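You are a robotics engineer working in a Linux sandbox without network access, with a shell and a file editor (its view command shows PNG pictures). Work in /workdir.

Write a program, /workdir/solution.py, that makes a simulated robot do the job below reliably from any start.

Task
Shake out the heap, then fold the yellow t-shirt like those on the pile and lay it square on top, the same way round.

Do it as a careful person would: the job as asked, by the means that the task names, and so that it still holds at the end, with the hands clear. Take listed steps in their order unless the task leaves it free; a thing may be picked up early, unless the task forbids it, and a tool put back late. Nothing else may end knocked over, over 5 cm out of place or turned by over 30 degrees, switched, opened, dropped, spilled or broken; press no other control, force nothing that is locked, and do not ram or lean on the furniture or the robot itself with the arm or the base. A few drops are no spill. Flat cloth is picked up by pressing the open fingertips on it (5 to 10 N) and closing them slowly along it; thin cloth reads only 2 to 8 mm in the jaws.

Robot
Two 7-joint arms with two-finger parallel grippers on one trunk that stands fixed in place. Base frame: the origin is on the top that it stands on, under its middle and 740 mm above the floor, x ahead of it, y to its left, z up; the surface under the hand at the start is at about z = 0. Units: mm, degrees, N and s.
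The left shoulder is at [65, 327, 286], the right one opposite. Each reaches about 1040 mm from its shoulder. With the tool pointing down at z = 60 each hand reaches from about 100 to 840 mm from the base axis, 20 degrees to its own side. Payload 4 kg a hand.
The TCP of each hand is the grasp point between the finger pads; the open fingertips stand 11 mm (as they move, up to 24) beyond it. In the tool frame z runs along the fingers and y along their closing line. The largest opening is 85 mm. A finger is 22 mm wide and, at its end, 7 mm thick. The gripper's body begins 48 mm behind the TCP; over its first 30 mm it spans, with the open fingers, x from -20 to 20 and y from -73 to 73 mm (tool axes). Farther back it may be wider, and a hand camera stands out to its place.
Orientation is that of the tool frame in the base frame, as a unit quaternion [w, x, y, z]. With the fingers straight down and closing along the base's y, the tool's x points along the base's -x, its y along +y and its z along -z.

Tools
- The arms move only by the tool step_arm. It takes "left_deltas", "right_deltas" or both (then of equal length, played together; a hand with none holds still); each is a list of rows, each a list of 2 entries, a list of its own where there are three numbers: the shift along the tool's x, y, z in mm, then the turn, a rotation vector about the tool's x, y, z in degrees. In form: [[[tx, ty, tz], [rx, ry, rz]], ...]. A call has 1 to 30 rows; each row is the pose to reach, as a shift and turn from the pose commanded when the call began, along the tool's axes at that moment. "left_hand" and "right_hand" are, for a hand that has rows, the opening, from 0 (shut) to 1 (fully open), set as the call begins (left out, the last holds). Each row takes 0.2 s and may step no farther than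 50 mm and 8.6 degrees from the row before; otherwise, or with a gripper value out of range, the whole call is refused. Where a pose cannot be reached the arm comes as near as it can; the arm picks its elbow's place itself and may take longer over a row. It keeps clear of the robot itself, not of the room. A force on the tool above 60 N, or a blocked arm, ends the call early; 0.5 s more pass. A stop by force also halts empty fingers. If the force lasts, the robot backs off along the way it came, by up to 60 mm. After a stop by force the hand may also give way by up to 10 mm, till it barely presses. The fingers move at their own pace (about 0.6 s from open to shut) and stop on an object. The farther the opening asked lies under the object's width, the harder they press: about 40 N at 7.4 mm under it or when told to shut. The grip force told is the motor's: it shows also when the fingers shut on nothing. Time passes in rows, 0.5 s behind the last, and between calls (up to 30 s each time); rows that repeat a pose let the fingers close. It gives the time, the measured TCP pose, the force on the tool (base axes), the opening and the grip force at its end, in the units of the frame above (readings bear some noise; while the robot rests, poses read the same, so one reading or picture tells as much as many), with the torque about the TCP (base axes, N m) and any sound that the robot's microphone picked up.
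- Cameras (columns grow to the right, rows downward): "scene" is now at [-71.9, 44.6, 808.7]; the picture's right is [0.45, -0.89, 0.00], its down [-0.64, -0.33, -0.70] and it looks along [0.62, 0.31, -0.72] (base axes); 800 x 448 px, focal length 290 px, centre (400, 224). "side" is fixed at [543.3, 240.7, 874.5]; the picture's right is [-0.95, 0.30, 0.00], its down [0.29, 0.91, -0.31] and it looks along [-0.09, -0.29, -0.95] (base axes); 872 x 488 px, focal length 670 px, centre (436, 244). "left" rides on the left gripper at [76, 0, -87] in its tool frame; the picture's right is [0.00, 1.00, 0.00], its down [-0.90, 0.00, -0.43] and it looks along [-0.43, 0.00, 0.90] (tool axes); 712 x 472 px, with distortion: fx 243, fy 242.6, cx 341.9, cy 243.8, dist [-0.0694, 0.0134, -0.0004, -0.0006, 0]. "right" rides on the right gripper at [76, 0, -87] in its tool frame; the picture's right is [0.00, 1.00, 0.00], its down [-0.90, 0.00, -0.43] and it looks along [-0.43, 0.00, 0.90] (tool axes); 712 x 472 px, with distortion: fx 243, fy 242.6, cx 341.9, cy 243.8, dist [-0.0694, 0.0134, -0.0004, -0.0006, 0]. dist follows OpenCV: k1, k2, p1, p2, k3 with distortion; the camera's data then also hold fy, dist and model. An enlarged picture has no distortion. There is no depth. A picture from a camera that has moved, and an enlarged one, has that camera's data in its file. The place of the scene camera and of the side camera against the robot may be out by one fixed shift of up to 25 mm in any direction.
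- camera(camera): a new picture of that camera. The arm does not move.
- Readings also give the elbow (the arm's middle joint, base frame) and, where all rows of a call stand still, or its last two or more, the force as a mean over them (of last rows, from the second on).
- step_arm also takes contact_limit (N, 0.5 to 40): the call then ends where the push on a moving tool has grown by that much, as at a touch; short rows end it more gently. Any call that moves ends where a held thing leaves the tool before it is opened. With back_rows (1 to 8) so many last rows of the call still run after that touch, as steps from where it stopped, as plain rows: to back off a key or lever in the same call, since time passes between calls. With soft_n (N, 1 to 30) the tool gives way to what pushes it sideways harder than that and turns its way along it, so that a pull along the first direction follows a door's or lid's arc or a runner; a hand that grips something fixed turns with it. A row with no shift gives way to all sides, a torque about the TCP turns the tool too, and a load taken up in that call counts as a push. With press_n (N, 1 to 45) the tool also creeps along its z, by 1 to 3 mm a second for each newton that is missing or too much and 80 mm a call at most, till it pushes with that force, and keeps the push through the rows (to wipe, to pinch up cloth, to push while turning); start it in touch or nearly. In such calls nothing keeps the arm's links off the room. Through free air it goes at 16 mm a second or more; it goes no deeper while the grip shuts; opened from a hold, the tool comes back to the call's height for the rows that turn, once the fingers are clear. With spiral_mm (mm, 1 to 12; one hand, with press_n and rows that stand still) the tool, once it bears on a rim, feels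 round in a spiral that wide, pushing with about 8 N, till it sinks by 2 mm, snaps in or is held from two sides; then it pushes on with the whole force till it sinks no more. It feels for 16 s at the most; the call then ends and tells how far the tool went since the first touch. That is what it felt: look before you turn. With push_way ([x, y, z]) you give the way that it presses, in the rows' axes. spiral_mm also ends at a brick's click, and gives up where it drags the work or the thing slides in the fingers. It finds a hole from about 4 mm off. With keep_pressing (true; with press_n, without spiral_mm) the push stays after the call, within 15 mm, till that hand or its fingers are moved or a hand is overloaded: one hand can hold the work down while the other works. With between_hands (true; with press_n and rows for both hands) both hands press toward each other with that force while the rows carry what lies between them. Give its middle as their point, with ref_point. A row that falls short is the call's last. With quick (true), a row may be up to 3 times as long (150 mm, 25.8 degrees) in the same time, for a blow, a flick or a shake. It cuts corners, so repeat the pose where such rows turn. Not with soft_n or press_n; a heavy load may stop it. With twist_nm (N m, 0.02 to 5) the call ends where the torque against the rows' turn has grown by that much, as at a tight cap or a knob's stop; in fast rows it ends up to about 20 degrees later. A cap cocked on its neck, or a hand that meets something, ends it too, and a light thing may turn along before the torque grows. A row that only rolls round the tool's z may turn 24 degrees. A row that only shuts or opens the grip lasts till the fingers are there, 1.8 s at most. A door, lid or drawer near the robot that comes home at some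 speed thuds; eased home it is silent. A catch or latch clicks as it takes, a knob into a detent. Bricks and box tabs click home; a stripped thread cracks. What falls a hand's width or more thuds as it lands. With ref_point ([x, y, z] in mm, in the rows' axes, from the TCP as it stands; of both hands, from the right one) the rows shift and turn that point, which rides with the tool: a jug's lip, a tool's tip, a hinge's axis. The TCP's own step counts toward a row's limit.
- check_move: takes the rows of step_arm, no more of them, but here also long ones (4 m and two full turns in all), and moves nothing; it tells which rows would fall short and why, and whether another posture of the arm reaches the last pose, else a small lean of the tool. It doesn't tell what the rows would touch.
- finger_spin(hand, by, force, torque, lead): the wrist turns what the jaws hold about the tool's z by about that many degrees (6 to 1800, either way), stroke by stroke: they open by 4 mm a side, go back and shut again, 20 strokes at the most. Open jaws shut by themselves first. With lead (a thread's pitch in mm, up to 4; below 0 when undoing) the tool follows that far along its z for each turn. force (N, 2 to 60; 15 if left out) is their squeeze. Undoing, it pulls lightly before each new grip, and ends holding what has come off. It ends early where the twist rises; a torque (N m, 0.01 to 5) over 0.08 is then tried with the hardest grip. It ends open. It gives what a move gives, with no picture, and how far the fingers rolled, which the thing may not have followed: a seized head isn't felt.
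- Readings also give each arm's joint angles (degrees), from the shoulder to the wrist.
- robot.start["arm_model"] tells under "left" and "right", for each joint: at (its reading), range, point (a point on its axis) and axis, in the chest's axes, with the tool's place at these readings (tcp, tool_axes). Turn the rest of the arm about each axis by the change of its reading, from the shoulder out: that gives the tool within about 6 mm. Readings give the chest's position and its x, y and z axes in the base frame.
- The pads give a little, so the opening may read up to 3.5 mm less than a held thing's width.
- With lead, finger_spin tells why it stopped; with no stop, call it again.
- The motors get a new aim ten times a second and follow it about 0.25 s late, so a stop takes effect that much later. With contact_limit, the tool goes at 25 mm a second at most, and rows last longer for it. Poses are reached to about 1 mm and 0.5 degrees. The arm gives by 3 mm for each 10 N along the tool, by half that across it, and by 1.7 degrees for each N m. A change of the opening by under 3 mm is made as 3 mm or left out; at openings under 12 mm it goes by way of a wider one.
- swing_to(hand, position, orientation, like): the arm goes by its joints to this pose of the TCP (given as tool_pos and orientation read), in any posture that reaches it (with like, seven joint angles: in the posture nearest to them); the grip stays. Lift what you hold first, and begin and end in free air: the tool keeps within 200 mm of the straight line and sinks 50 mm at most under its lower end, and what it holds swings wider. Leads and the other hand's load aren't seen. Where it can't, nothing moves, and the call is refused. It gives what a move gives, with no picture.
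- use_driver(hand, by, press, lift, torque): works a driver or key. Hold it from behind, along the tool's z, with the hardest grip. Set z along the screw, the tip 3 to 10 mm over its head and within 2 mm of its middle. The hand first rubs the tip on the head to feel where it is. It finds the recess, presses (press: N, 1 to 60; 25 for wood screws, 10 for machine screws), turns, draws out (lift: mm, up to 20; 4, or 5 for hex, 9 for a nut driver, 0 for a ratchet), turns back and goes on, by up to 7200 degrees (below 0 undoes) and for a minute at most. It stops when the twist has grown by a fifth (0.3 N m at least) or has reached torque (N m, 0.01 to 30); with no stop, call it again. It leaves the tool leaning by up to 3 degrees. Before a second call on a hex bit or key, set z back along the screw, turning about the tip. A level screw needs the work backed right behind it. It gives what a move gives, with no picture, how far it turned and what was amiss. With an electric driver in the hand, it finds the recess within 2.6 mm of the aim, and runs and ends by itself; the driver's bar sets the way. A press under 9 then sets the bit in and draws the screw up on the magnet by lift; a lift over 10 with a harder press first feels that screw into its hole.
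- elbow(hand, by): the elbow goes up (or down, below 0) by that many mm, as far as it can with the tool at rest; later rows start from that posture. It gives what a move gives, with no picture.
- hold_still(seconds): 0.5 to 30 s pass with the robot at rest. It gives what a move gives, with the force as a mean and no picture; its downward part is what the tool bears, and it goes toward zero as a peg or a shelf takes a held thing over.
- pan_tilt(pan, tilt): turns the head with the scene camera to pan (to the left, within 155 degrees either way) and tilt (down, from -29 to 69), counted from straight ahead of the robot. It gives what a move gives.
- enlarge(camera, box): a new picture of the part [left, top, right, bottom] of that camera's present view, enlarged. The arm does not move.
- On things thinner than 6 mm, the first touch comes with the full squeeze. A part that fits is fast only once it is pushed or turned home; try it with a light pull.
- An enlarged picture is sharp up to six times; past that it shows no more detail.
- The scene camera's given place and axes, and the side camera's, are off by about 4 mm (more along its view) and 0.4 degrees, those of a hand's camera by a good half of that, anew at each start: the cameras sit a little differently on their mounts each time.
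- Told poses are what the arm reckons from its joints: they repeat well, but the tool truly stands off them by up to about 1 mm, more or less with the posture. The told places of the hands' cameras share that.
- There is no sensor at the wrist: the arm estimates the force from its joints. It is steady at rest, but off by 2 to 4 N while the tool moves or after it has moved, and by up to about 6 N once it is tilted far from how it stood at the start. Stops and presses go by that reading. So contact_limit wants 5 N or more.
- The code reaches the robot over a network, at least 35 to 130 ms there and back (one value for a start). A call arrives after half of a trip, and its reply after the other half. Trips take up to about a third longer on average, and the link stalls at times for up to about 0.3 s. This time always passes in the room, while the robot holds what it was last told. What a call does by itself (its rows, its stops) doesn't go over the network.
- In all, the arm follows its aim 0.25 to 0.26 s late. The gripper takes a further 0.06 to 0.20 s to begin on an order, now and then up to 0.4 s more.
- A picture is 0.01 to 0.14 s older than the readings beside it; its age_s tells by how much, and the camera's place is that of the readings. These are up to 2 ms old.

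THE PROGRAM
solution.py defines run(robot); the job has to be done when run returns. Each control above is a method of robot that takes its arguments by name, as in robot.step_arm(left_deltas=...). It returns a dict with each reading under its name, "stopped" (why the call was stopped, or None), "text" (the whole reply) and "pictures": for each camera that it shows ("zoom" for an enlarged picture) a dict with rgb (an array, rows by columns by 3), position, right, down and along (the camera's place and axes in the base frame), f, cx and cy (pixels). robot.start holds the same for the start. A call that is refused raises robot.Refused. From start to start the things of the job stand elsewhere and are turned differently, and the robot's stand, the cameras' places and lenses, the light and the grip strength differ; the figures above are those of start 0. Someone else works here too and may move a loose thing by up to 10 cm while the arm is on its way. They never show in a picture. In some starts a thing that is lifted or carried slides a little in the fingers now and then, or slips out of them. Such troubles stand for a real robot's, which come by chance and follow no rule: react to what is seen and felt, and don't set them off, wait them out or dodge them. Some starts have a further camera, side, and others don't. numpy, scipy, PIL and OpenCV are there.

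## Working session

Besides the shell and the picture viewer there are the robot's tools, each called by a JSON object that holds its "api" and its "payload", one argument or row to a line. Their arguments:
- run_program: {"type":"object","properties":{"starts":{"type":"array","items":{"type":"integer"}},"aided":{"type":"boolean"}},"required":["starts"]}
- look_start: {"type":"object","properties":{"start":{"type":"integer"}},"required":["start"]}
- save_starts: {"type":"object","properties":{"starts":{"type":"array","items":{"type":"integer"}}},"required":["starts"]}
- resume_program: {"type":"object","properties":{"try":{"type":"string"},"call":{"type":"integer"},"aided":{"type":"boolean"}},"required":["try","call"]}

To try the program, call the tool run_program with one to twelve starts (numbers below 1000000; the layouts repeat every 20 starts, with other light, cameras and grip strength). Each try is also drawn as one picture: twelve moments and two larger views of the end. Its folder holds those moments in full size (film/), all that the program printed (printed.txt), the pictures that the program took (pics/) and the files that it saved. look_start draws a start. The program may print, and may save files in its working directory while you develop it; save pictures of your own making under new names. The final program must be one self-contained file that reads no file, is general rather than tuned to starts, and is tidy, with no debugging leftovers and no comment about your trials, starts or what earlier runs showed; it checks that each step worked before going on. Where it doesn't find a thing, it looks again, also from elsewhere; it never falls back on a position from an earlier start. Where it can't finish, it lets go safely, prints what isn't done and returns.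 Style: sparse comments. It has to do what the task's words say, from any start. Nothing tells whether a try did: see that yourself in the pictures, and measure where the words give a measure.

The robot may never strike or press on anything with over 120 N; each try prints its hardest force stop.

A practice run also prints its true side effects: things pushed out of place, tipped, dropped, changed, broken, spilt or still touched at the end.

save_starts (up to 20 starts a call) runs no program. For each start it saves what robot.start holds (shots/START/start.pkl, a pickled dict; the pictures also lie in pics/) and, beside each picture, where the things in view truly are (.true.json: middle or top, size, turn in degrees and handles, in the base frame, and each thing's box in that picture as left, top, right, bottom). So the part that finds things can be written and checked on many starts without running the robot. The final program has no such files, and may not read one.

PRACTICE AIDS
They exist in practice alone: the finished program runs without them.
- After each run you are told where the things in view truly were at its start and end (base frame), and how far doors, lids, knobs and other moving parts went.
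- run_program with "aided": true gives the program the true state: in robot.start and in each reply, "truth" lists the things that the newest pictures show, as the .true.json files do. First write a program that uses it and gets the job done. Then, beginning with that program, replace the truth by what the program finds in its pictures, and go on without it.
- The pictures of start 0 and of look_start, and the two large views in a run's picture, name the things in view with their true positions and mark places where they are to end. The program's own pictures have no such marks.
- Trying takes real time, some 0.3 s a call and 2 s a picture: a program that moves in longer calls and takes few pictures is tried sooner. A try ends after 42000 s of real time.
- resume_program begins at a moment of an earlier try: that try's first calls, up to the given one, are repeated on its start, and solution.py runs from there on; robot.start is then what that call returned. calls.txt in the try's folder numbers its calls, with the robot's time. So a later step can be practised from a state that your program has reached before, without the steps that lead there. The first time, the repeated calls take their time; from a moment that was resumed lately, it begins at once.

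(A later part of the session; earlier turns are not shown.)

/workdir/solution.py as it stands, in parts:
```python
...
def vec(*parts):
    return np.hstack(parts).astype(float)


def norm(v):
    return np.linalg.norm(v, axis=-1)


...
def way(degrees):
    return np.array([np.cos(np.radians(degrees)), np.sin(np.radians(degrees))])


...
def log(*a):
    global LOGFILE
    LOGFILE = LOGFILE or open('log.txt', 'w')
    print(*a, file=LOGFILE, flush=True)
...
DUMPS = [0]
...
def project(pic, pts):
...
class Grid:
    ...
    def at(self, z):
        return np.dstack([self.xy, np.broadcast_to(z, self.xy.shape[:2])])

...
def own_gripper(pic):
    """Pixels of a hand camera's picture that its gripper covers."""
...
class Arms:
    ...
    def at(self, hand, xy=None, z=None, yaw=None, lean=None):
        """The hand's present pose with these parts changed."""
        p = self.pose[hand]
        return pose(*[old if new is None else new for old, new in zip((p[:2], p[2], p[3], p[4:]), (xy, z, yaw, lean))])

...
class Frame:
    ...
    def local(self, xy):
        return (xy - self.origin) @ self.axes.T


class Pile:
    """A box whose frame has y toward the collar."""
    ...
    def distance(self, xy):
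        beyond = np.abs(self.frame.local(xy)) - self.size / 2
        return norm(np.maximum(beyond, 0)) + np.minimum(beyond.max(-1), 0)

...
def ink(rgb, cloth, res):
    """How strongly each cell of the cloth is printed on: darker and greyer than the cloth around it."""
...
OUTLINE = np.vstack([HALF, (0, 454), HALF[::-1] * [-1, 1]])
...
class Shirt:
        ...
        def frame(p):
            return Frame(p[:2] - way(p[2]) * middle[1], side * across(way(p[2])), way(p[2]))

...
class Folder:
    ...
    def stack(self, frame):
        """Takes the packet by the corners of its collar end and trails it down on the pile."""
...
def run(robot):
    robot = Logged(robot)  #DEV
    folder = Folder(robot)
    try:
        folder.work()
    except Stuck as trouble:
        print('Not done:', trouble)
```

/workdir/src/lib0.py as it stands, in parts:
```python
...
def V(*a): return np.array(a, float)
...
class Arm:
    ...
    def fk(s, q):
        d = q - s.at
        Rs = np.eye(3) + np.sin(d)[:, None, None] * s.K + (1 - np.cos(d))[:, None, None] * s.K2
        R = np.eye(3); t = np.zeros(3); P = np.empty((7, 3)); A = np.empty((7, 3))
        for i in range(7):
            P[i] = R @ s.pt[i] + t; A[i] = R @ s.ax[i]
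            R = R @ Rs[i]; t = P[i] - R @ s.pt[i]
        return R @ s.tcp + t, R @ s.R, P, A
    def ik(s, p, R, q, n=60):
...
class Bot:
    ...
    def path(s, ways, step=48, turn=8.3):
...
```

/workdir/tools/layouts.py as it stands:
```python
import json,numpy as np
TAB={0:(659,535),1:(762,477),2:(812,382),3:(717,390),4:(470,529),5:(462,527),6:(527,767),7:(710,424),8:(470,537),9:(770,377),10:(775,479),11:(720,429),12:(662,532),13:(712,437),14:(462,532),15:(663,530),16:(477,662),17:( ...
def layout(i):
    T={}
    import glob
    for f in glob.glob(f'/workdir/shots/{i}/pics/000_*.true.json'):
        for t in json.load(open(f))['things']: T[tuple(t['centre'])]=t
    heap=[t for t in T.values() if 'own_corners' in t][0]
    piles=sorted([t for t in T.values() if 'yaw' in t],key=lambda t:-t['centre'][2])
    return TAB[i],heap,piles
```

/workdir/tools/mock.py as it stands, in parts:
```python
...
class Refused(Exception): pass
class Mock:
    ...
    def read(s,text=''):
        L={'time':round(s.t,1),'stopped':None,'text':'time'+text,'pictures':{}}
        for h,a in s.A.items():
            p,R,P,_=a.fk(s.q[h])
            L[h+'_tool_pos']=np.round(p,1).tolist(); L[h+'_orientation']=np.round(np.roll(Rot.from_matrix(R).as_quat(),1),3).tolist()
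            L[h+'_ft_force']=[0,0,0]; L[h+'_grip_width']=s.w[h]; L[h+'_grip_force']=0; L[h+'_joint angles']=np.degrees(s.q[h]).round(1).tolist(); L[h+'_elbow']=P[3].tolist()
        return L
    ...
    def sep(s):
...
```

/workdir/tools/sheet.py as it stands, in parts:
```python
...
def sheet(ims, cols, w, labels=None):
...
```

```bash
cd /workdir && cat > tools/sim.py <<'E'
"Kinematic robot + crude cloth + renderer: for logic and reach tests only."
import sys,numpy as np,cv2; sys.path[:0]=['/workdir','/workdir/tools']
import solution as S
from mock import Mock,Refused,Rot
from layouts import layout
class Sim(Mock):
    def __init__(s,i,slips=()):
        super().__init__(i%20); s.rng=np.random.default_rng(i); s.slips=list(slips); s.start.pop('truth')
        (a,b),heap,piles=layout(i%20); m=i%20 in(6,16)
        s.N=np.array([S.way(45+90*k) for k in range(4)]); s.o=S.vec(a,900 if m else 800-b,800-a if m else 900,b)
        p=piles[0]; s.pile=S.Pile(*p['centre'][:2],p['yaw']+90,202,230,36)
        r=17.2; gx,gy=np.meshgrid(np.arange(-16,16),np.arange(0,28)); cells=[(x,y) for x,y in zip(gx.ravel(),gy.ravel()) if cv2.pointPolygonTest(S.OUTLINE.astype(np.float32),(float((x+.5)*r),float((y+.5)*r)),False)>0]
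        idx={}; s.Q=np.array([[idx.setdefault((x+i_,y+j),len(idx)) for i_,j in((0,0),(1,0),(1,1),(0,1))] for x,y in cells])
        s.M=np.array(list(idx),float)*r
        E={tuple(sorted((q[i_],q[j]))) for q in s.Q for i_,j in((0,1),(1,2),(2,3),(3,0),(0,2),(1,3))}; s.E=np.array(list(E)); s.L=S.norm(s.M[s.E[:,0]]-s.M[s.E[:,1]])
        s.deg=np.bincount(s.E.ravel())[:,None]; c=s.M[s.Q].mean(1); s.ink=(np.abs(c[:,0])<45)&(c[:,1]>240)&(c[:,1]<335)&(np.arange(len(c))%2==0)
        ang=s.rng.uniform(0,6.3); R=np.array([[np.cos(ang),np.sin(ang)],[-np.sin(ang),np.cos(ang)]]); P=(s.M-s.rng.uniform((-100,120),(100,350)))@R
        tri=lambda v,w:np.abs((v+w)%(4*w)-2*w)-w
        s.X=np.c_[tri(P,72)+heap['centre'][:2],np.full(len(P),2.)]; s.V=np.zeros_like(s.X); s.stamp=s.rng.random(len(P))*.01; s.held={}; s.heap=True; s.film=[]
        s.base={c:s.start['pictures'][c] for c in('scene','left','right')}; s.rays={}
    def support(s,X): return np.where((s.o-X[:,:2]@s.N.T).min(1)>0,np.where((s.pile.distance(X[:,:2])<0),36,0),-740)+2.
    def tipframe(s,h):
        p,R,_,_=s.A[h].fk(s.q[h]); return p+R[:,2]*24,R
    def cloth(s,T,prev):
        if s.heap and not s.held: return
        n=max(1,int(T*40)); dt=T/n; now={h:s.tipframe(h) for h in s.held}; a,b=s.E.T; N=len(s.X)
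        for k in range(1,n+1):
            X0=s.X; s.V*=.88; s.V[:,2]-=9810*dt; X=X0+s.V*dt+np.c_[np.zeros((N,2)),s.rng.random(N)*.3]
            sup=s.support(X0); sup=np.where((X0[:,2]<-12),-738,sup)
            pins={h:(lambda f:f(prev.get(h,now[h]))*(1-k/n)+f(now[h])*k/n)(lambda t:t[0]+s.held[h][1]@t[1].T) for h in s.held}
            for it in range(10):
                for h,(ids,off,d,near) in s.held.items():
                    v=X-pins[h][near]; l=S.norm(v)+1e-9; X-=v*np.maximum(1-d*1.01/l,0)[:,None]; X[ids]=pins[h]
                v=X[b]-X[a]; l=S.norm(v)+1e-9; c=v*((1-s.L/l)*np.where(l>s.L,1,.35))[:,None]
                X+=np.stack([np.bincount(a,c[:,j],N)-np.bincount(b,c[:,j],N) for j in range(3)],1)/s.deg*1.3
                low=X[:,2]<sup; X[:,2]=np.maximum(X[:,2],sup)
            con=X[:,2]<sup+1.5; dx=X[:,:2]-X0[:,:2]; l=S.norm(dx)+1e-9; X[con,:2]-=(dx*np.minimum(1,3/l)[:,None])[con]
            for h,(ids,off,d,near) in s.held.items():
                v=X-pins[h][near]; l=S.norm(v)+1e-9; X-=v*np.maximum(1-d*1.01/l,0)[:,None]; X[ids]=pins[h]
            s.V=(X-X0)/dt; s.V[con,:2]*=.3; s.X=X; s.stamp[X[:,2]>sup+7]=s.t+dt*k
    def close(s,h,w):
        t,R=s.tipframe(h); loc=(s.X-t)@R
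        ids=np.flatnonzero((np.abs(loc[:,0])<13)&(np.abs(loc[:,1])<w/2+2)&(loc[:,2]<(70 if s.heap else 16))&(loc[:,2]>-30))
        if not len(ids): s.w[h]=0.; return
        if s.heap: ids=ids[np.argsort(-s.stamp[ids])[:1]]; s.heap=False
        off=np.c_[loc[ids,0],loc[ids,1]*.1,-np.maximum(w/2-np.abs(loc[ids,1]),0)]
        D=S.norm(s.M[:,None]-s.M[ids]); s.held[h]=(ids,off,D.min(1),D.argmin(1)); s.w[h]=4.
        S.log('      mock grip',h,s.M[ids].mean(0),len(ids))
    def taut(s):
        if len(s.held)<2: return -1e9
        return S.norm(s.tipframe('left')[0]-s.tipframe('right')[0])-s.held['left'][2][s.held['right'][0]].min()
    def step_arm(s,**kw):
        hs=[h for h in s.A if h+'_deltas' in kw]; n=len(kw[hs[0]+'_deltas']); assert 1<=n<=30
        k=3 if kw.get('quick') else 1; txt=''; stop=None
        assert not(kw.get('quick') and ('press_n' in kw or 'contact_limit' in kw))
        base={h:s.A[h].fk(s.q[h])[:2] for h in hs}; prev={h:(np.zeros(3),Rot.identity()) for h in hs}; shut=[]
        for h in s.A:
            if h+'_hand' in kw:
                assert h in hs and 0<=kw[h+'_hand']<=1
                if kw[h+'_hand']==0: shut.append(h)
                else: s.w[h]=85*kw[h+'_hand']; s.held.pop(h,None)
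        for h in shut:
            if h not in s.held: s.close(h,s.w[h])
        for i in range(n):
            dt=.2; was={h:s.tipframe(h) for h in s.held}
            for h in hs:
                t,r=kw[h+'_deltas'][i]; t=np.array(t); r=Rot.from_rotvec(r,degrees=True); d=np.linalg.norm(t-prev[h][0])
                if d>50*k or np.degrees((prev[h][1].inv()*r).magnitude())>8.6*k: raise Refused(f'row {i} {d} {np.degrees((prev[h][1].inv()*r).magnitude())}')
                if 'contact_limit' in kw: dt=max(dt,d/25)
                prev[h]=(t,r); p,R=base[h]; q0=s.q[h].copy(); q=q0.copy(); q[2]*=.8
                q,e=s.A[h].ik(p+R@t,Rot.from_matrix(R)*r,q); dt=max(dt,np.degrees(np.abs(q-q0)).max()/60); s.q[h]=q
                if e>3: txt+=f'\n{h} short row {i} by {e:.0f} q {np.degrees(q).round()}'
                tip=s.tipframe(h)[0]
                if s.pile.distance(tip[:2])<14 and tip[2]<40 or tip[2]<-6: txt+=f'\n{h} HITS at {tip}'
            s.cloth(min(dt,.3),was); s.t+=dt
            d,m=s.sep()
            if (d<0 or m<0) and 'close' not in txt: txt+=f'\nrow {i} close: arms {d:.0f} mast {m:.0f}'
            if 'contact_limit' in kw and s.taut()>2: stop='touch'; break
            if s.taut()>45: txt+=f'\nTORN {s.taut():.0f}'; s.held.pop('left'); s.w['left']=0.
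            if s.slips and s.t>s.slips[0] and s.held: s.slips.pop(0); h=s.rng.choice(list(s.held)); s.held.pop(h); s.w[h]=0.; stop='left the tool'; break
        if txt: s.bad.append((round(s.t),txt))
        s.cloth(.5,{}); s.t+=.5; L=s.read(txt); L['stopped']=stop; return L
    def check_move(s,**kw):
        q0=dict(s.q); base={h:s.A[h].fk(s.q[h])[:2] for h in s.A}; bad=False
        for i in range(len(kw['left_deltas'])):
            for h in s.A:
                t,r=kw[h+'_deltas'][i]; p,R=base[h]; q=s.q[h].copy(); q[2]*=.8
                s.q[h],e=s.A[h].ik(p+R@t,Rot.from_matrix(R)*Rot.from_rotvec(r,degrees=True),q); bad|=e>3
            bad|=min(s.sep())<0
        s.q=q0; return {'text':'short' if bad else 'every row is in reach'}
    def render(s,pic,cam):
        H,W=pic['rgb'].shape[:2]
        if cam not in s.rays:
            uv=np.stack(np.meshgrid(np.arange(W)+.5,np.arange(H)+.5),-1).reshape(-1,1,2).astype(np.float32)
            K=np.array([[pic['f'],0,pic['cx']],[0,pic.get('fy',pic['f']),pic['cy']],[0,0,1]]); s.rays[cam]=cv2.undistortPoints(uv,K,np.array(pic.get('dist') or [0]*5,float)).reshape(H,W,2)
        r=s.rays[cam]; C=np.array(pic['position']); D=r[...,:1]*pic['right']+r[...,1:]*pic['down']+pic['along']; at=lambda z:C[:2]+D[...,:2]*((z-C[2])/np.minimum(D[...,2:],-1e-3))
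        im=np.where(((s.o-at(0)@s.N.T).min(-1)>0)[...,None],[200,203,200],s.rng.normal(0,12,(H,W,1))+[150,125,130]).clip(0,255).astype(np.uint8)
        for z in(8,22,36): im[s.pile.distance(at(z))<0]=(235,175,40)
        l=s.pile.frame.local(at(36)); im[(S.norm(l-(0,-50))<32)&(np.sin(l[...,0]/3)>0)]=(150,140,100)
        u,v=S.project(pic,s.X); P=s.X[s.Q]; nrm=np.cross(P[:,2]-P[:,0],P[:,3]-P[:,1]); front=((C-P[:,0])*nrm).sum(1)>0
        for j in np.argsort(np.maximum(P[:,:,2].mean(1)-s.support(P[:,0])-7,0)*1e3+s.stamp[s.Q].max(1)):
            q=s.Q[j]
            if u[q].min()<-2000 or P[j,0,2]<-100: continue
            cv2.fillConvexPoly(im,(np.c_[u[q]-.5,v[q]-.5]*8).astype(np.int32),(130,130,110) if front[j] and s.ink[j] else (240,180,42) if front[j] else (232,172,40),8,3)
        im[S.own_gripper(pic)]=30; return cv2.GaussianBlur(im,(0,0),.7)
    def camera(s,camera):
        pic=dict(s.base[camera])
        for k in('position','right','down','along'): pic[k]=np.array(pic[k],float)
        if camera!='scene':
            p,R,_,_=s.A[camera].fk(s.q[camera]); pic.update(position=p+R@[76,0,-87],right=R@[0,1,0],down=R@[-.903,0,-.43],along=R@[-.43,0,.903])
        pic['rgb']=s.render(pic,camera)
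        if camera!='right':
            top=dict(position=S.vec(380,100,1500),right=S.vec(0,-1,0),down=S.vec(-1,0,0),along=S.vec(0,0,-1),f=380,cx=150,cy=130,rgb=np.zeros((260,300,3),np.uint8)); s.film.append((round(s.t),s.render(top,'top')[...,::-1]))
        return {'pictures':{camera:pic},'text':''}
if __name__=='__main__':
    import os,traceback; from sheet import sheet
    for a in sys.argv[1:]:
        i,*slips=map(int,a.split(',')); os.makedirs(f'/tmp/m{i}',exist_ok=True); os.chdir(f'/tmp/m{i}'); S.LOGFILE=None; S.DUMPS[0]=0; S.GIVE_UP=400; m=Sim(i,slips)
        try: S.run(m)
        except Exception: traceback.print_exc(limit=-4)
        cv2.imwrite('film.png',sheet([f for _,f in m.film],6,300,[t for t,_ in m.film])); l=m.pile.frame.local(m.X[:,:2])
        print(i,'t',round(m.t),'box',l.min(0),l.max(0),'neck',l[S.norm(m.M-(0,450)).argmin()],[x.strip() for x in open('log.txt') if 'LOST' in x],str(m.bad)[:400],flush=True)
E
cd /workdir && time python tools/sim.py 12; grep -v "^  #" /tmp/m12/log.txt
```

```text
12 t 8 box [  72. -294.] [ 255. -112.] neck [ 181. -155.] [] []Traceback (most recent call last):
  File "/workdir/solution.py", line 388, in picture
    return self.robot.camera(camera=camera)['pictures'][camera]
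           ~~~~~~~~~~~~~~~~~^^^^^^^^^^^^^^^
  File "/workdir/solution.py", line 56, in call
    L = getattr(s.r, name)(**kw); s.n += 1
  File "/workdir/tools/sim.py", line 111, in camera
    pic['rgb']=s.render(pic,camera)
               ~~~~~~~~^^^^^^^^^^^^
  File "/workdir/tools/sim.py", line 95, in render
    K=np.array([[pic['f'],0,pic['cx']],[0,pic.get('fy',pic['f']),pic['cy']],[0,0,1]]); s.rays[cam]=cv2.undistortPoints(uv,K,np.array(pic.get('dist') or [0]*5,float)).reshape(H,W,2)
                                                                                                                                     ^^^^^^^^^^^^^^^^^^^^^^^^
ValueError: The truth value of an array with more than one element is ambiguous. Use a.any() or a.all()

real	0m0.860s
user	0m0.831s
sys	0m0.152s
```

```bash
cd /workdir && ls && cat build.sh && cat src/head.py src/devlog.py src/vision.py
```

```text
build.sh
pics
runs
shots
solution.py
src
start0
tools
v
#!/bin/sh
# dev build by default; "final" strips the #DEV lines
cd /workdir/src
if [ "$1" = final ]; then cat head.py vision.py motion.py room.py shirt.py job.py | grep -v '#DEV' > ../solution.py
else cat head.py devlog.py vision.py motion.py room.py shirt.py job.py > ../solution.py; fi
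import itertools

import cv2
import numpy as np
from scipy import ndimage as ndi, optimize, stats
from scipy.spatial.transform import Rotation as Rot

UP = np.array([0.0, 0.0, 1.0])


def vec(*parts):
    return np.hstack(parts).astype(float)


def norm(v):
    return np.linalg.norm(v, axis=-1)


def unit(v):
    return np.asarray(v, float) / (norm(v) + 1e-9)


def way(degrees):
    return np.array([np.cos(np.radians(degrees)), np.sin(np.radians(degrees))])


def bearing(v):
    return np.degrees(np.arctan2(v[1], v[0]))


def across(v):
    return np.array([-v[1], v[0]])


def wrap(degrees, span=360.0):
    return (degrees + span / 2) % span - span / 2


import time, pickle, sys, traceback
np.set_printoptions(precision=0, suppress=True, linewidth=200)
LOGFILE = None
def log(*a):
    global LOGFILE
    LOGFILE = LOGFILE or open('log.txt', 'w')
    print(*a, file=LOGFILE, flush=True)
class Logged:
    def __init__(s, robot):
        s.r = robot; s.start = robot.start; s.Refused = robot.Refused; s.t0 = time.time(); s.n = 0; s.truth = None; s.all = robot.start.get('truth')
        s.keep(robot.start)
    def keep(s, r):
        T = [t for t in r.get('truth') or [] if 'own_corners' in t]
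        if T: s.truth = T[0]
        return bool(T)
    def __getattr__(s, name):
        def call(**kw):
            L = getattr(s.r, name)(**kw); s.n += 1
            who = [f.name for f in traceback.extract_stack()[:-1] if f.name[0] not in '<_' and f.name not in ('move', 'picture', 'call', 'run', 'swing', 'go')][-2:]
            if name in ('camera', 'enlarge'):
                if s.keep(L): log(f"  #{s.n} {name} {kw['camera']} truth", np.array(s.truth['own_corners']).astype(int).tolist(), np.array(s.truth['neck']).astype(int).tolist(), s.truth['lies_open'], s.truth['top_z'])
                else: log(f"  #{s.n} {name} {kw['camera']}")
            elif name == 'check_move': log(f"  #{s.n} check", {k: v for k, v in L.items() if k != 'pictures'})
            elif 'time' in L:
                ex = [l for l in L['text'].split('\n') if not l.startswith(('left_', 'right_', 'chest', 'head', 'time', 'left joints', 'right joints'))]
                n = len(kw.get('left_deltas') or kw.get('right_deltas') or [])
                hs = [h for h in ('left', 'right') if h + '_deltas' in kw or kw.get('hand') == h]
                log(f"  #{s.n} t={L['time']} {'/'.join(who)} {name if name != 'step_arm' else n}", *[f"{h[0].upper()}{vec(L[h+'_tool_pos'])} F{vec(L[h+'_ft_force'])} w{L[h+'_grip_width']} q{vec(L[h+'_joint angles'])}" for h in hs], 'STOP ' + str(L['stopped']) if L['stopped'] else '', 'NOTE ' + str(ex) if ex else '')
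            return L
        return call
DUMPS = [0]
def dump(sight):
    im = np.dstack([sight.known * 90 + sight.ink * 160, sight.known * 90 + sight.cloth * 120 - sight.ink * 200, sight.known * 90 + sight.cloth * 160 - sight.ink * 200]).clip(0, 255).astype(np.uint8)
    DUMPS[0] += 1; cv2.imwrite(f'sight{DUMPS[0]:02d}.png', np.ascontiguousarray(im[::-1, ::-1].transpose(1, 0, 2))); log('   sight', DUMPS[0], sight.grid.centre)
# ---------------------------------------------------------------- pictures

def project(pic, pts):
    d = np.asarray(pts, float) - pic['position']
    z = d @ pic['along']
    x, y = d @ pic['right'] / np.maximum(z, 1), d @ pic['down'] / np.maximum(z, 1)
    ok = z > 10
    if pic.get('dist') is not None:
        k1, k2, p1, p2, k3 = pic['dist']
        r = np.minimum(x * x + y * y, 5)
        ok &= r < 5
        s = 1 + r * (k1 + r * (k2 + r * k3))
        x, y = x * s + 2 * p1 * x * y + p2 * (r + 2 * x * x), y * s + p1 * (r + 2 * y * y) + 2 * p2 * x * y
    u, v = pic['cx'] + pic['f'] * x, pic['cy'] + pic.get('fy', pic['f']) * y
    return np.where(ok, u, -1e4), np.where(ok, v, -1e4)


def sample(pic, pts, image=None):
    """The picture's values at these places, and whether each is in view."""
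    image = pic['rgb'] if image is None else image
    u, v = project(pic, pts)
    seen = (u > 1) & (v > 1) & (u < image.shape[1] - 1) & (v < image.shape[0] - 1)
    u, v = (np.clip(c - .5, -9, 9999).astype(np.float32) for c in (u, v))
    return cv2.remap(image, u, v, cv2.INTER_LINEAR, borderMode=cv2.BORDER_REPLICATE), seen


class Grid:
    """A level raster: columns along the heading, rows along the heading plus 90 degrees."""

    def __init__(self, centre, half, res, heading=0.0):
        self.centre, self.res = np.array(centre[:2], float), res
        self.axes = np.array([way(heading), way(heading + 90)])
        self.n = int(half / res)
        k = np.arange(-self.n, self.n + 1)
        self.xy = self.place(np.stack(np.meshgrid(k, k), -1) + self.n)

    def place(self, cell):
        return self.centre + (np.asarray(cell, float) - self.n) * self.res @ self.axes

    def cell(self, xy):
        return (np.asarray(xy, float)[..., :2] - self.centre) @ self.axes.T / self.res + self.n

    def at(self, z):
        return np.dstack([self.xy, np.broadcast_to(z, self.xy.shape[:2])])

    def fill(self, polygon):
        mask = np.zeros(self.xy.shape[:2], np.uint8)
        return cv2.fillPoly(mask, [np.round(self.cell(polygon) * 8).astype(np.int32)], 1, shift=3) > 0


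def disc(radius):
    n = 2 * int(round(radius)) + 1
    return cv2.getStructuringElement(cv2.MORPH_ELLIPSE, (n, n))


def morph(mask, op, radius):
    return cv2.morphologyEx(mask.astype(np.uint8), op, disc(radius)) > 0


def hsv(rgb):
    return np.moveaxis(cv2.cvtColor(rgb.astype(np.float32) / 255, cv2.COLOR_RGB2HSV), -1, 0)


def yellow(rgb):
    hue, saturation, value = hsv(rgb)
    return (hue > 27) & (hue < 64) & (saturation > .4) & (value > .12)


def on_hand(pic):
    return pic.get('dist') is not None


def own_gripper(pic):
    """Pixels of a hand camera's picture that its gripper covers."""
    rows, cols = pic['rgb'].shape[:2]
    if not on_hand(pic):
        return np.zeros((rows, cols), bool)
    x, y = np.meshgrid((np.arange(cols) - pic['cx']) / pic['f'], (np.arange(rows) - pic['cy']) / pic['f'])
    fingers = (np.abs(x) > .28 - .25 * (y - .1)) & (np.abs(x) < .52 + 1.6 * (y - .1)) & (y > .08)
    return fingers | (y > .55)


def look_down(pic, grid, z):
    """The picture laid on a level at height z, and where it shows that level."""
    rgb, seen = sample(pic, grid.at(z))
    hidden, _ = sample(pic, grid.at(z), own_gripper(pic).astype(np.uint8))
    return rgb, seen & (hidden == 0)


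def find_table(pics):
    """The table's outline, as the outward normals of its four edges and their offsets."""
    grid = Grid((250, 0), 900, 4)
    near = norm(grid.xy - (220, 0)) < 220
    votes, slopes = [], []
    for pic in pics:
        rgb, seen = look_down(pic, grid, 0)
        seen &= ~morph(yellow(rgb), cv2.MORPH_DILATE, 4) & (norm(grid.xy - pic['position'][:2]) < 1.6 * pic['position'][2])
        if (near & seen).sum() < 300:
            continue
        log = np.log(pic['rgb'].astype(np.float32) + 10)
        grey = log.mean(2)
        grain = cv2.medianBlur(np.abs(cv2.GaussianBlur(grey, (0, 0), .7) - cv2.GaussianBlur(grey, (0, 0), 2)), 5)
        tone = np.dstack([cv2.GaussianBlur(log - grey[..., None], (0, 0), 1.2), grey * .1, np.minimum(grain, .02) * 3])
        tone = np.dstack([sample(pic, grid.at(0), tone[..., i].copy())[0] for i in range(5)])
        apart = norm(tone - np.median(tone[near & seen], axis=0))
        votes.append(np.where(seen, np.clip(2 - apart / .03, 0, 1), np.nan))
        if on_hand(pic):
            slopes.append((seen, np.gradient(ndi.gaussian_filter(tone[..., :4], (1, 1, 0)), axis=(1, 0))))
    known = np.isfinite(votes).any(0)
    places, top = grid.xy[known], np.nanmean(np.array(votes)[:, known], 0) - .6

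    def outline(heading):
        normals = np.array([way(heading + 90 * k) for k in range(4)])
        reach = places[::3] @ normals.T
        offsets, total = np.full(4, 200.0), 0
        for k in list(range(4)) * 3:
            within = np.delete(reach < offsets, k, 1).all(1)
            gain = np.cumsum(np.bincount(((reach[within, k] + 2000) / 4).astype(int), top[::3][within], 1000))
            offsets[k], total = (550 + gain[550:].argmax() + 1) * 4 - 2000, gain[550:].max()
        return total, heading, offsets

    def first_edge(heading, offsets, k):
        """The innermost straight step in tone that the hands' pictures share."""
        normals = np.array([way(heading + 90 * i) for i in range(4)])
        reach = grid.xy @ normals.T
        within = np.delete(reach < offsets - 20, k, 2).all(2) & (reach[..., k] > 200)
        steps = []
        for seen, (dx, dy) in slopes:
            line = (reach[within & seen, k] / 3).astype(int)
            slope = (dx * normals[k, 0] + dy * normals[k, 1])[within & seen]
            count = np.bincount(line, minlength=600)
            steps.append(np.where(count > 25, norm(np.stack([np.bincount(line, s, 600) for s in slope.T], 1)) / (count + 1), np.nan))
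        shared = np.isfinite(steps).sum(0) > 1
        step = np.zeros(600)
        step[shared] = np.exp(np.nanmean(np.log(np.array(steps)[:, shared] + 1e-4), 0))
        step[int(offsets[k] / 3) + 12:] = 0
        if step.max() < .003:
            return 0, offsets[k]
        first = np.argmax(step > max(.003, .5 * step.max()))
        return step.max(), (first + step[first:first + 6].argmax() + .5) * 3

    _, heading, offsets = max((outline(a) for a in np.arange(0, 90, 3.0)), key=lambda o: o[0])
    edges = {turn: np.array([first_edge(turn, offsets, k) for k in range(4)]) for turn in heading + np.arange(-3, 3.1, 1)}
    heading = max(edges, key=lambda turn: edges[turn][:, 0].sum())
    return np.array([way(heading + 90 * k) for k in range(4)]), edges[heading][:, 1]
```

```bash
cd /workdir && cat src/motion.py src/room.py
```

```text
# ---------------------------------------------------------------- arms

LEFT, RIGHT = HANDS = ('left', 'right')
OTHER = {LEFT: RIGHT, RIGHT: LEFT}
TIP = 24.0  # the shut fingertips stand this far beyond the TCP
WRIST_PLAY = 158.0


def pose(xy, z, yaw, lean=(0, 0)):
    """Place of the shut fingertips, bearing of the camera's side, and the fingers' lean as a level vector in degrees."""
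    return vec(xy[:2], z, yaw, lean)


def pointing(lean):
    angle = norm(lean)[..., None]
    return np.concatenate([np.radians(lean) * np.sinc(angle / 180), -np.cos(np.radians(angle))], -1)


class Arms:
    def __init__(self, robot):
        self.robot, self.now = robot, robot.start
        self.shoulder, self.links, self.pose = {}, {}, {}
        for hand in HANDS:
            model = robot.start['arm_model'][hand]
            joints = np.array(model['point']) + robot.start['chest position']
            self.shoulder[hand] = vec(joints[0][:2], joints[1][2])
            ends = np.vstack([joints[[1, 3, 5]], vec(model['tcp']) + robot.start['chest position']])
            self.links[hand] = norm(np.diff(ends, axis=0)) + [0, 0, TIP]
            self.pose[hand] = self.read_pose(hand, 0)

    def turn(self, hand):
        return Rot.from_quat(np.roll(self.now[hand + '_orientation'], -1))

    def tip(self, hand):
        return vec(self.now[hand + '_tool_pos']) + self.turn(hand).apply(UP * TIP)

    def width(self, hand):
        return self.now[hand + '_grip_width']

    def force(self, hand):
        return vec(self.now[hand + '_ft_force'])

    def read_pose(self, hand, near):
        fingers = self.turn(hand).apply(UP)
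        lean = unit(fingers[:2]) * np.degrees(np.arccos(np.clip(-fingers[2], -1, 1)))
        level = Rot.from_rotvec(vec(across(lean), 0), degrees=True) * self.turn(hand)
        return vec(self.tip(hand), near + wrap(bearing(level.apply([1, 0, 0])) - near), lean)

    def at(self, hand, xy=None, z=None, yaw=None, lean=None):
        """The hand's present pose with these parts changed."""
        p = self.pose[hand]
        return pose(*[old if new is None else new for old, new in zip((p[:2], p[2], p[3], p[4:]), (xy, z, yaw, lean))])

    def heading(self, hand, p):
        return bearing(vec(p)[:2] - self.shoulder[hand][:2])

    def plain(self, hand, xy, z):
        return pose(xy, z, self.heading(hand, xy))

    def bends(self, hand, p, lean):
        """Turn of the arm, then its shoulder, elbow and wrist angles, with the elbow uppermost."""
        upper, fore, tool = self.links[hand]
        fingers = pointing(lean)
        d = p[:3] - tool * fingers - self.shoulder[hand]
        r, z = norm(d[..., :2]), d[..., 2]
        elbow = np.arccos(np.clip((r * r + z * z - upper ** 2 - fore ** 2) / (2 * upper * fore), -1, 1))
        shoulder = np.arctan2(r, z) - np.arctan2(fore * np.sin(elbow), upper + fore * np.cos(elbow))
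        outward = (d[..., :2] * fingers[..., :2]).sum(-1) / r
        wrist = np.arccos(outward * np.sin(shoulder + elbow) + fingers[..., 2] * np.cos(shoulder + elbow))
        return np.degrees([np.arctan2(d[..., 1], d[..., 0]), shoulder, elbow, wrist])

    def reaching_lean(self, hand, p, along=None, limit=100):
        """The lean nearest to the pose's own, changed along one bearing, with which the arm gets there."""
        heading = self.heading(hand, p)
        changes = np.arange(-limit, limit, .5)
        leans = p[4:] + changes[np.argsort(np.abs(changes)), None] * way(heading if along is None else along)
        turn, _, elbow, wrist = self.bends(hand, p, leans)
        good = (elbow > 28) & (elbow < 139) & (wrist < 106) & (np.abs(wrap(turn - heading)) < 60)
        return leans[good.argmax()] if good.any() else None

    def orientation(self, hand, p):
        lean = self.reaching_lean(hand, p)
        lean = p[4:] if lean is None else lean
        heading = self.heading(hand, p)
        yaw = np.clip(p[3], heading - WRIST_PLAY, heading + WRIST_PLAY)
        return Rot.from_rotvec(vec(-across(lean), 0), degrees=True) * Rot.from_euler('ZX', [yaw, 180], degrees=True)

    def swing(self, hand, p):
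        turn, shoulder, elbow, wrist = self.bends(hand, p, self.reaching_lean(hand, p))
        side = 1 if hand == RIGHT else -1
        like = vec(side * turn, shoulder, 0, elbow, 0, wrist, wrap(turn - p[3]))
        orientation = self.orientation(hand, p)
        self.now = self.robot.swing_to(hand=hand, position=(p[:3] - orientation.apply(UP * TIP)).tolist(),
                                       orientation=np.roll(orientation.as_quat(), 1).tolist(), like=like.tolist())
        self.pose[hand] = p

    def aimed(self, hand):
        """The TCP's commanded place and turn: a pressing tool stands back from its aim."""
        fingers = self.turn(hand).apply(UP)
        push = -self.force(hand) @ fingers
        return vec(self.now[hand + '_tool_pos']) + fingers * .3 * push * (push > 5), self.turn(hand)

    def rows(self, ways, step, twist):
        """Cuts a list of {hand: pose} into rows of TCP places and turns, no longer than step and twist."""
        hands = [h for h in HANDS if any(h in w for w in ways)]
        at = {h: self.pose[h] for h in hands}
        rows = [{h: self.aimed(h) for h in hands}]
        for goal in ways:
            goal = {h: goal.get(h, at[h]) for h in hands}
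            fine = [rows[-1]]
            n = int(max(np.abs(goal[h] - at[h]).max() for h in hands) / 12) + 1
            for k in np.arange(1, n + 1) / n:
                poses = {h: at[h] + (goal[h] - at[h]) * k for h in hands}
                turns = {h: self.orientation(h, p) for h, p in poses.items()}
                fine.append({h: (poses[h][:3] - turns[h].apply(UP * TIP), turns[h]) for h in hands})
            cost = np.cumsum([0] + [max(max(norm(b[h][0] - a[h][0]) / step,
                                            np.degrees((a[h][1].inv() * b[h][1]).magnitude()) / twist)
                                        for h in hands) + 1e-6 for a, b in zip(fine, fine[1:])])
            for c in np.linspace(0, cost[-1], int(np.ceil(cost[-1])) + 1)[1:]:
                i = min(np.searchsorted(cost, c), n)
                a, b, k = fine[i - 1], fine[i], (c - cost[i - 1]) / (cost[i] - cost[i - 1])
                rows.append({h: (a[h][0] + k * (b[h][0] - a[h][0]),
                                 a[h][1] * Rot.from_rotvec(k * (a[h][1].inv() * b[h][1]).as_rotvec())) for h in hands})
            at = goal
        return rows[1:], at

    def deltas(self, rows):
        call = {}
        for hand in rows[0]:
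            origin, turn = self.aimed(hand)
            call[hand + '_deltas'] = [[turn.inv().apply(r[hand][0] - origin).tolist(),
                                       (turn.inv() * r[hand][1]).as_rotvec(degrees=True).tolist()] for r in rows]
        return call

    def move(self, *ways, step=46, grip=None, **options):
        """Runs through the poses, with the openings (mm) set first; tells whether the hands got to the last."""
        grip = grip or {}
        ways = [{**{h: self.pose[h] for h in grip}, **(ways[0] if ways else {})}, *ways[1:]]
        if step > 48:
            options['quick'] = True
        rows, goal = self.rows(ways, step, 16 if step > 48 else 8)
        for first in range(0, len(rows), 30):
            part = rows[first:first + 30]
            self.now = self.robot.step_arm(**self.deltas(part), **{h + '_hand': w / 85 for h, w in grip.items()}, **options)
            if self.now['stopped'] or any(norm(self.aimed(h)[0] - part[-1][h][0]) > 8 for h in goal):
                break
        arrived = all(norm(self.tip(h) - goal[h][:3]) < 14 for h in goal)
        for hand, p in goal.items():
            self.pose[hand] = p if arrived else self.read_pose(hand, p[3])
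        return arrived

    def can(self, *ways):
        rows, _ = self.rows(ways, 140, 24)
        return 'short' not in self.robot.check_move(**self.deltas(rows[:30]))['text']

    def viewpoint(self, hand, target, z=400):
        """A pose from which the hand's camera has the target in the middle of its free view."""
        heading = self.heading(hand, target)
        for tilt in sorted(np.arange(-30, 60, 2.0), key=lambda t: abs(t - 6)):
            s, c = np.sin(np.radians(tilt)), np.cos(np.radians(tilt))
            back = 76 * c - 111 * s + (z + 76 * s + 111 * c) * np.tan(np.radians(tilt - 6))
            p = pose(target[:2] - way(heading) * back, z, heading, way(heading) * tilt)
            out = (p[:2] - self.shoulder[hand][:2]) @ way(heading)
            if out > 230 and self.reaching_lean(hand, p, limit=.5) is not None:
                return p
        return self.plain(hand, self.shoulder[hand][:2] + way(heading) * 300, z)

    def picture(self, camera):
        return self.robot.camera(camera=camera)['pictures'][camera]


# ---------------------------------------------------------------- table and pile

class Frame:
    """Level axes, of either handedness."""

    def __init__(self, origin, x, y):
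        self.origin, self.x, self.y, self.axes = origin, x, y, np.array([x, y])

    def __call__(self, x, y):
        return self.origin + x * self.x + y * self.y

    def local(self, xy):
        return (xy - self.origin) @ self.axes.T


class Pile:
    """A box whose frame has y toward the collar."""

    def __init__(self, x, y, heading, width, length, height):
        self.frame = Frame(vec(x, y), way(heading - 90), way(heading))
        self.size, self.height = vec(width, length), height

    def distance(self, xy):
        beyond = np.abs(self.frame.local(xy)) - self.size / 2
        return norm(np.maximum(beyond, 0)) + np.minimum(beyond.max(-1), 0)

    def sight_gap(self, eye, xy, z=0.0):
        """How far the lines from the eye to these places at height z pass beside the pile."""
        levels = (eye[2] - np.linspace(8, self.height, 4)) / (eye[2] - z)
        return np.min([self.distance(eye[:2] + (xy - eye[:2]) * k) for k in levels], 0)


def solid(mask, radius):
    return morph(ndi.binary_fill_holes(morph(mask, cv2.MORPH_CLOSE, radius)), cv2.MORPH_OPEN, 1)


def ink(rgb, cloth, res):
    """How strongly each cell of the cloth is printed on: darker and greyer than the cloth around it."""
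    usual = cv2.medianBlur(rgb, 2 * int(22 / res) + 1).astype(np.float32) + 5
    rgb = rgb.astype(np.float32) + 5
    greyer = rgb[..., 2] / rgb[..., 0] - usual[..., 2] / usual[..., 0]
    darker = 1 - rgb[..., 0] / usual[..., 0]
    return morph(cloth, cv2.MORPH_ERODE, 9 / res) * np.clip(np.minimum(greyer - .03, darker) / .1, 0, 1)


def find_pile(pics, inside, old=None):
    """The folded pile: the squarest yellow thing on the table, with the print at the end away from its collar."""
    grid = Grid((350, 0), 800, 4) if old is None else Grid(old.frame.origin, 280, 4)
    views = [look_down(pic, grid, 35) for pic in pics]
    shown = sum(seen * 1.0 for _, seen in views)
    cloth = sum((solid(yellow(rgb), 1) & seen) * 1.0 for rgb, seen in views) > .7 * shown
    depth = ndi.distance_transform_edt(solid(cloth & (inside(grid.xy) > 0), 1)) * grid.res
    cores, count = ndi.label(depth > 65)
    best = (.8, None)
    for core in range(1, count + 1):
        blob = (ndi.distance_transform_edt(cores != core) * grid.res < 90) & (depth > 0)
        box = cv2.minAreaRect(grid.xy[morph(blob, cv2.MORPH_OPEN, 4)].astype(np.float32))
        best = max(best, (blob.sum() * grid.res ** 2 / np.prod(np.add(box[1], grid.res)), box), key=lambda b: b[0])
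    if best[1] is None:
        return None
    centre, (length, width), heading = best[1]
    return fit_pile(pics, Pile(*centre, heading, width, length, 40 if old is None else old.height))


def fit_pile(pics, guess):
    """Takes the height from the print's parallax, the box from its outline, and the way round from the print's place."""
    grid = Grid(guess.frame.origin, 240, 2)
    rims, prints = [], []
    for pic in filter(on_hand, pics):
        eye = vec(pic['position'])
        rgb, seen = look_down(pic, grid, guess.height)
        cloth = solid(yellow(rgb), 2)
        rim = grid.xy[cloth & ~morph(cloth, cv2.MORPH_ERODE, 1) & morph(seen, cv2.MORPH_ERODE, 3)][::3]
        rims.append((eye, rim[np.abs(guess.sight_gap(eye, rim, guess.height)) < 25]))
        top = guess.distance(grid.xy) < -5
        if (cloth & seen)[top].mean() > .85:
            prints.append((eye, cv2.GaussianBlur(ink(rgb, cloth & seen & top, grid.res), (0, 0), 1.2)))
    if not prints or sum(len(rim) for _, rim in rims) < 100 or max(p.sum() for _, p in prints) < 5:
        return None

    def printed(z):
        cells = [grid.cell(eye[:2] + (grid.xy - eye[:2]) * (eye[2] - guess.height) / (eye[2] - z)) for eye, _ in prints]
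        return sum(cv2.remap(p, c.astype(np.float32), None, cv2.INTER_LINEAR) for (_, p), c in zip(prints, cells))

    def misfit(p):
        return vec(*[Pile(*p, height).sight_gap(eye, rim, guess.height) for eye, rim in rims])

    height = guess.height if len(prints) < 2 else max(np.arange(16, 90, 2.0), key=lambda z: (printed(z) ** 2).sum())
    start = vec(guess.frame.origin, bearing(guess.frame.y), guess.size)
    x, y, heading, width, length = optimize.least_squares(misfit, start, loss='cauchy', f_scale=5, max_nfev=25).x
    away = vec(x, y) - grid.xy.reshape(-1, 2)[cv2.GaussianBlur(printed(height), (0, 0), 12).argmax()]
    quarter = int(np.round(wrap(bearing(away) - heading) / 90))
    return Pile(x, y, heading + 90 * quarter, *((length, width) if quarter % 2 else (width, length)), height)


def short(value, wanted):
    return (np.maximum(wanted - value, 0) / 10) ** 2


def crossing(line):
    """What it costs to have the left hand in this direction from the right one."""
    return short(-abs(wrap(bearing(line) - 90)), -50) * 2


class Room:
    """The free table, as maps of what it costs to put cloth or a hand at each place."""

    def __init__(self, table, arms):
        self.normals, self.offsets = table
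        self.bases = {h: arms.shoulder[h][:2] for h in HANDS}
        self.grid = Grid((300, 0), 1200, 5)

    def inside(self, xy):
        return (self.offsets - xy @ self.normals.T).min(-1)

    def put_pile(self, pile):
        self.pile, xy = pile, self.grid.xy
        edge, beside, mast = self.inside(xy), np.maximum(pile.distance(xy), -40), norm(xy)
        out = {h: norm(xy - self.bases[h]) for h in HANDS}
        posts = np.minimum(mast - 10, np.minimum(*out.values())) - 48
        roomy = .004 * (short(edge, 90) + short(beside, 110))
        self.maps = {'lie': .1 * short(edge, -10) + .04 * short(beside, 10) + .5 * short(posts, 0) + roomy,
                     'flat': short(edge, 8) + short(beside, 22) + short(posts, 15) + roomy}
        for h in HANDS:
            body = short(mast, 160) + short(out[OTHER[h]], 160) + short(out[h], 170)
            self.maps['high', h] = body + .03 * short(-out[h], -720)
            self.maps['low', h] = body + .05 * short(out[h], 260) + .05 * short(-out[h], -730) + .02 * short(beside, 30)
            self.maps['pinch', h] = (body + .08 * short(out[h], 270) + .08 * short(-out[h], -700) + short(-out[h], -820)
                                     + short(edge, 30) + short(beside, 48) + roomy)

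    def cost(self, kind, xy):
        column, row = np.clip(np.round(self.grid.cell(xy)).astype(int), 0, 2 * self.grid.n).T
        return self.maps[kind][row, column]

    def place(self, needs, facing, sides=(1, -1)):
        """The cheapest frame and its cost, for needs of (map, x, y, weight) and a cost of the axes' directions."""
        n, best = self.grid.n, (np.inf, None)
        for angle, side in itertools.product(np.arange(0, 360, 3.0), sides):
            x, y = side * across(way(angle)), way(angle)
            total = facing(x, y)
            if total > 40:
                continue
            for kind, a, b, weight in needs:
                column, row = n + np.round((a * x + b * y) / self.grid.res).astype(int)
                total = total + weight * self.maps[kind][row - 110:row + 111:2, column - 70:column + 91:2]
            row, column = np.unravel_index(total.argmin(), total.shape)
            if total.min() < best[0]:
                best = total.min(), Frame(self.grid.place((n - 70 + 2 * column, n - 110 + 2 * row)), x, y)
        return best

    def floor(self, xy):
        """The lowest safe height of the fingertips."""
        return np.interp(self.pile.distance(xy), [18, 30], [self.pile.height + 20, -30])
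```

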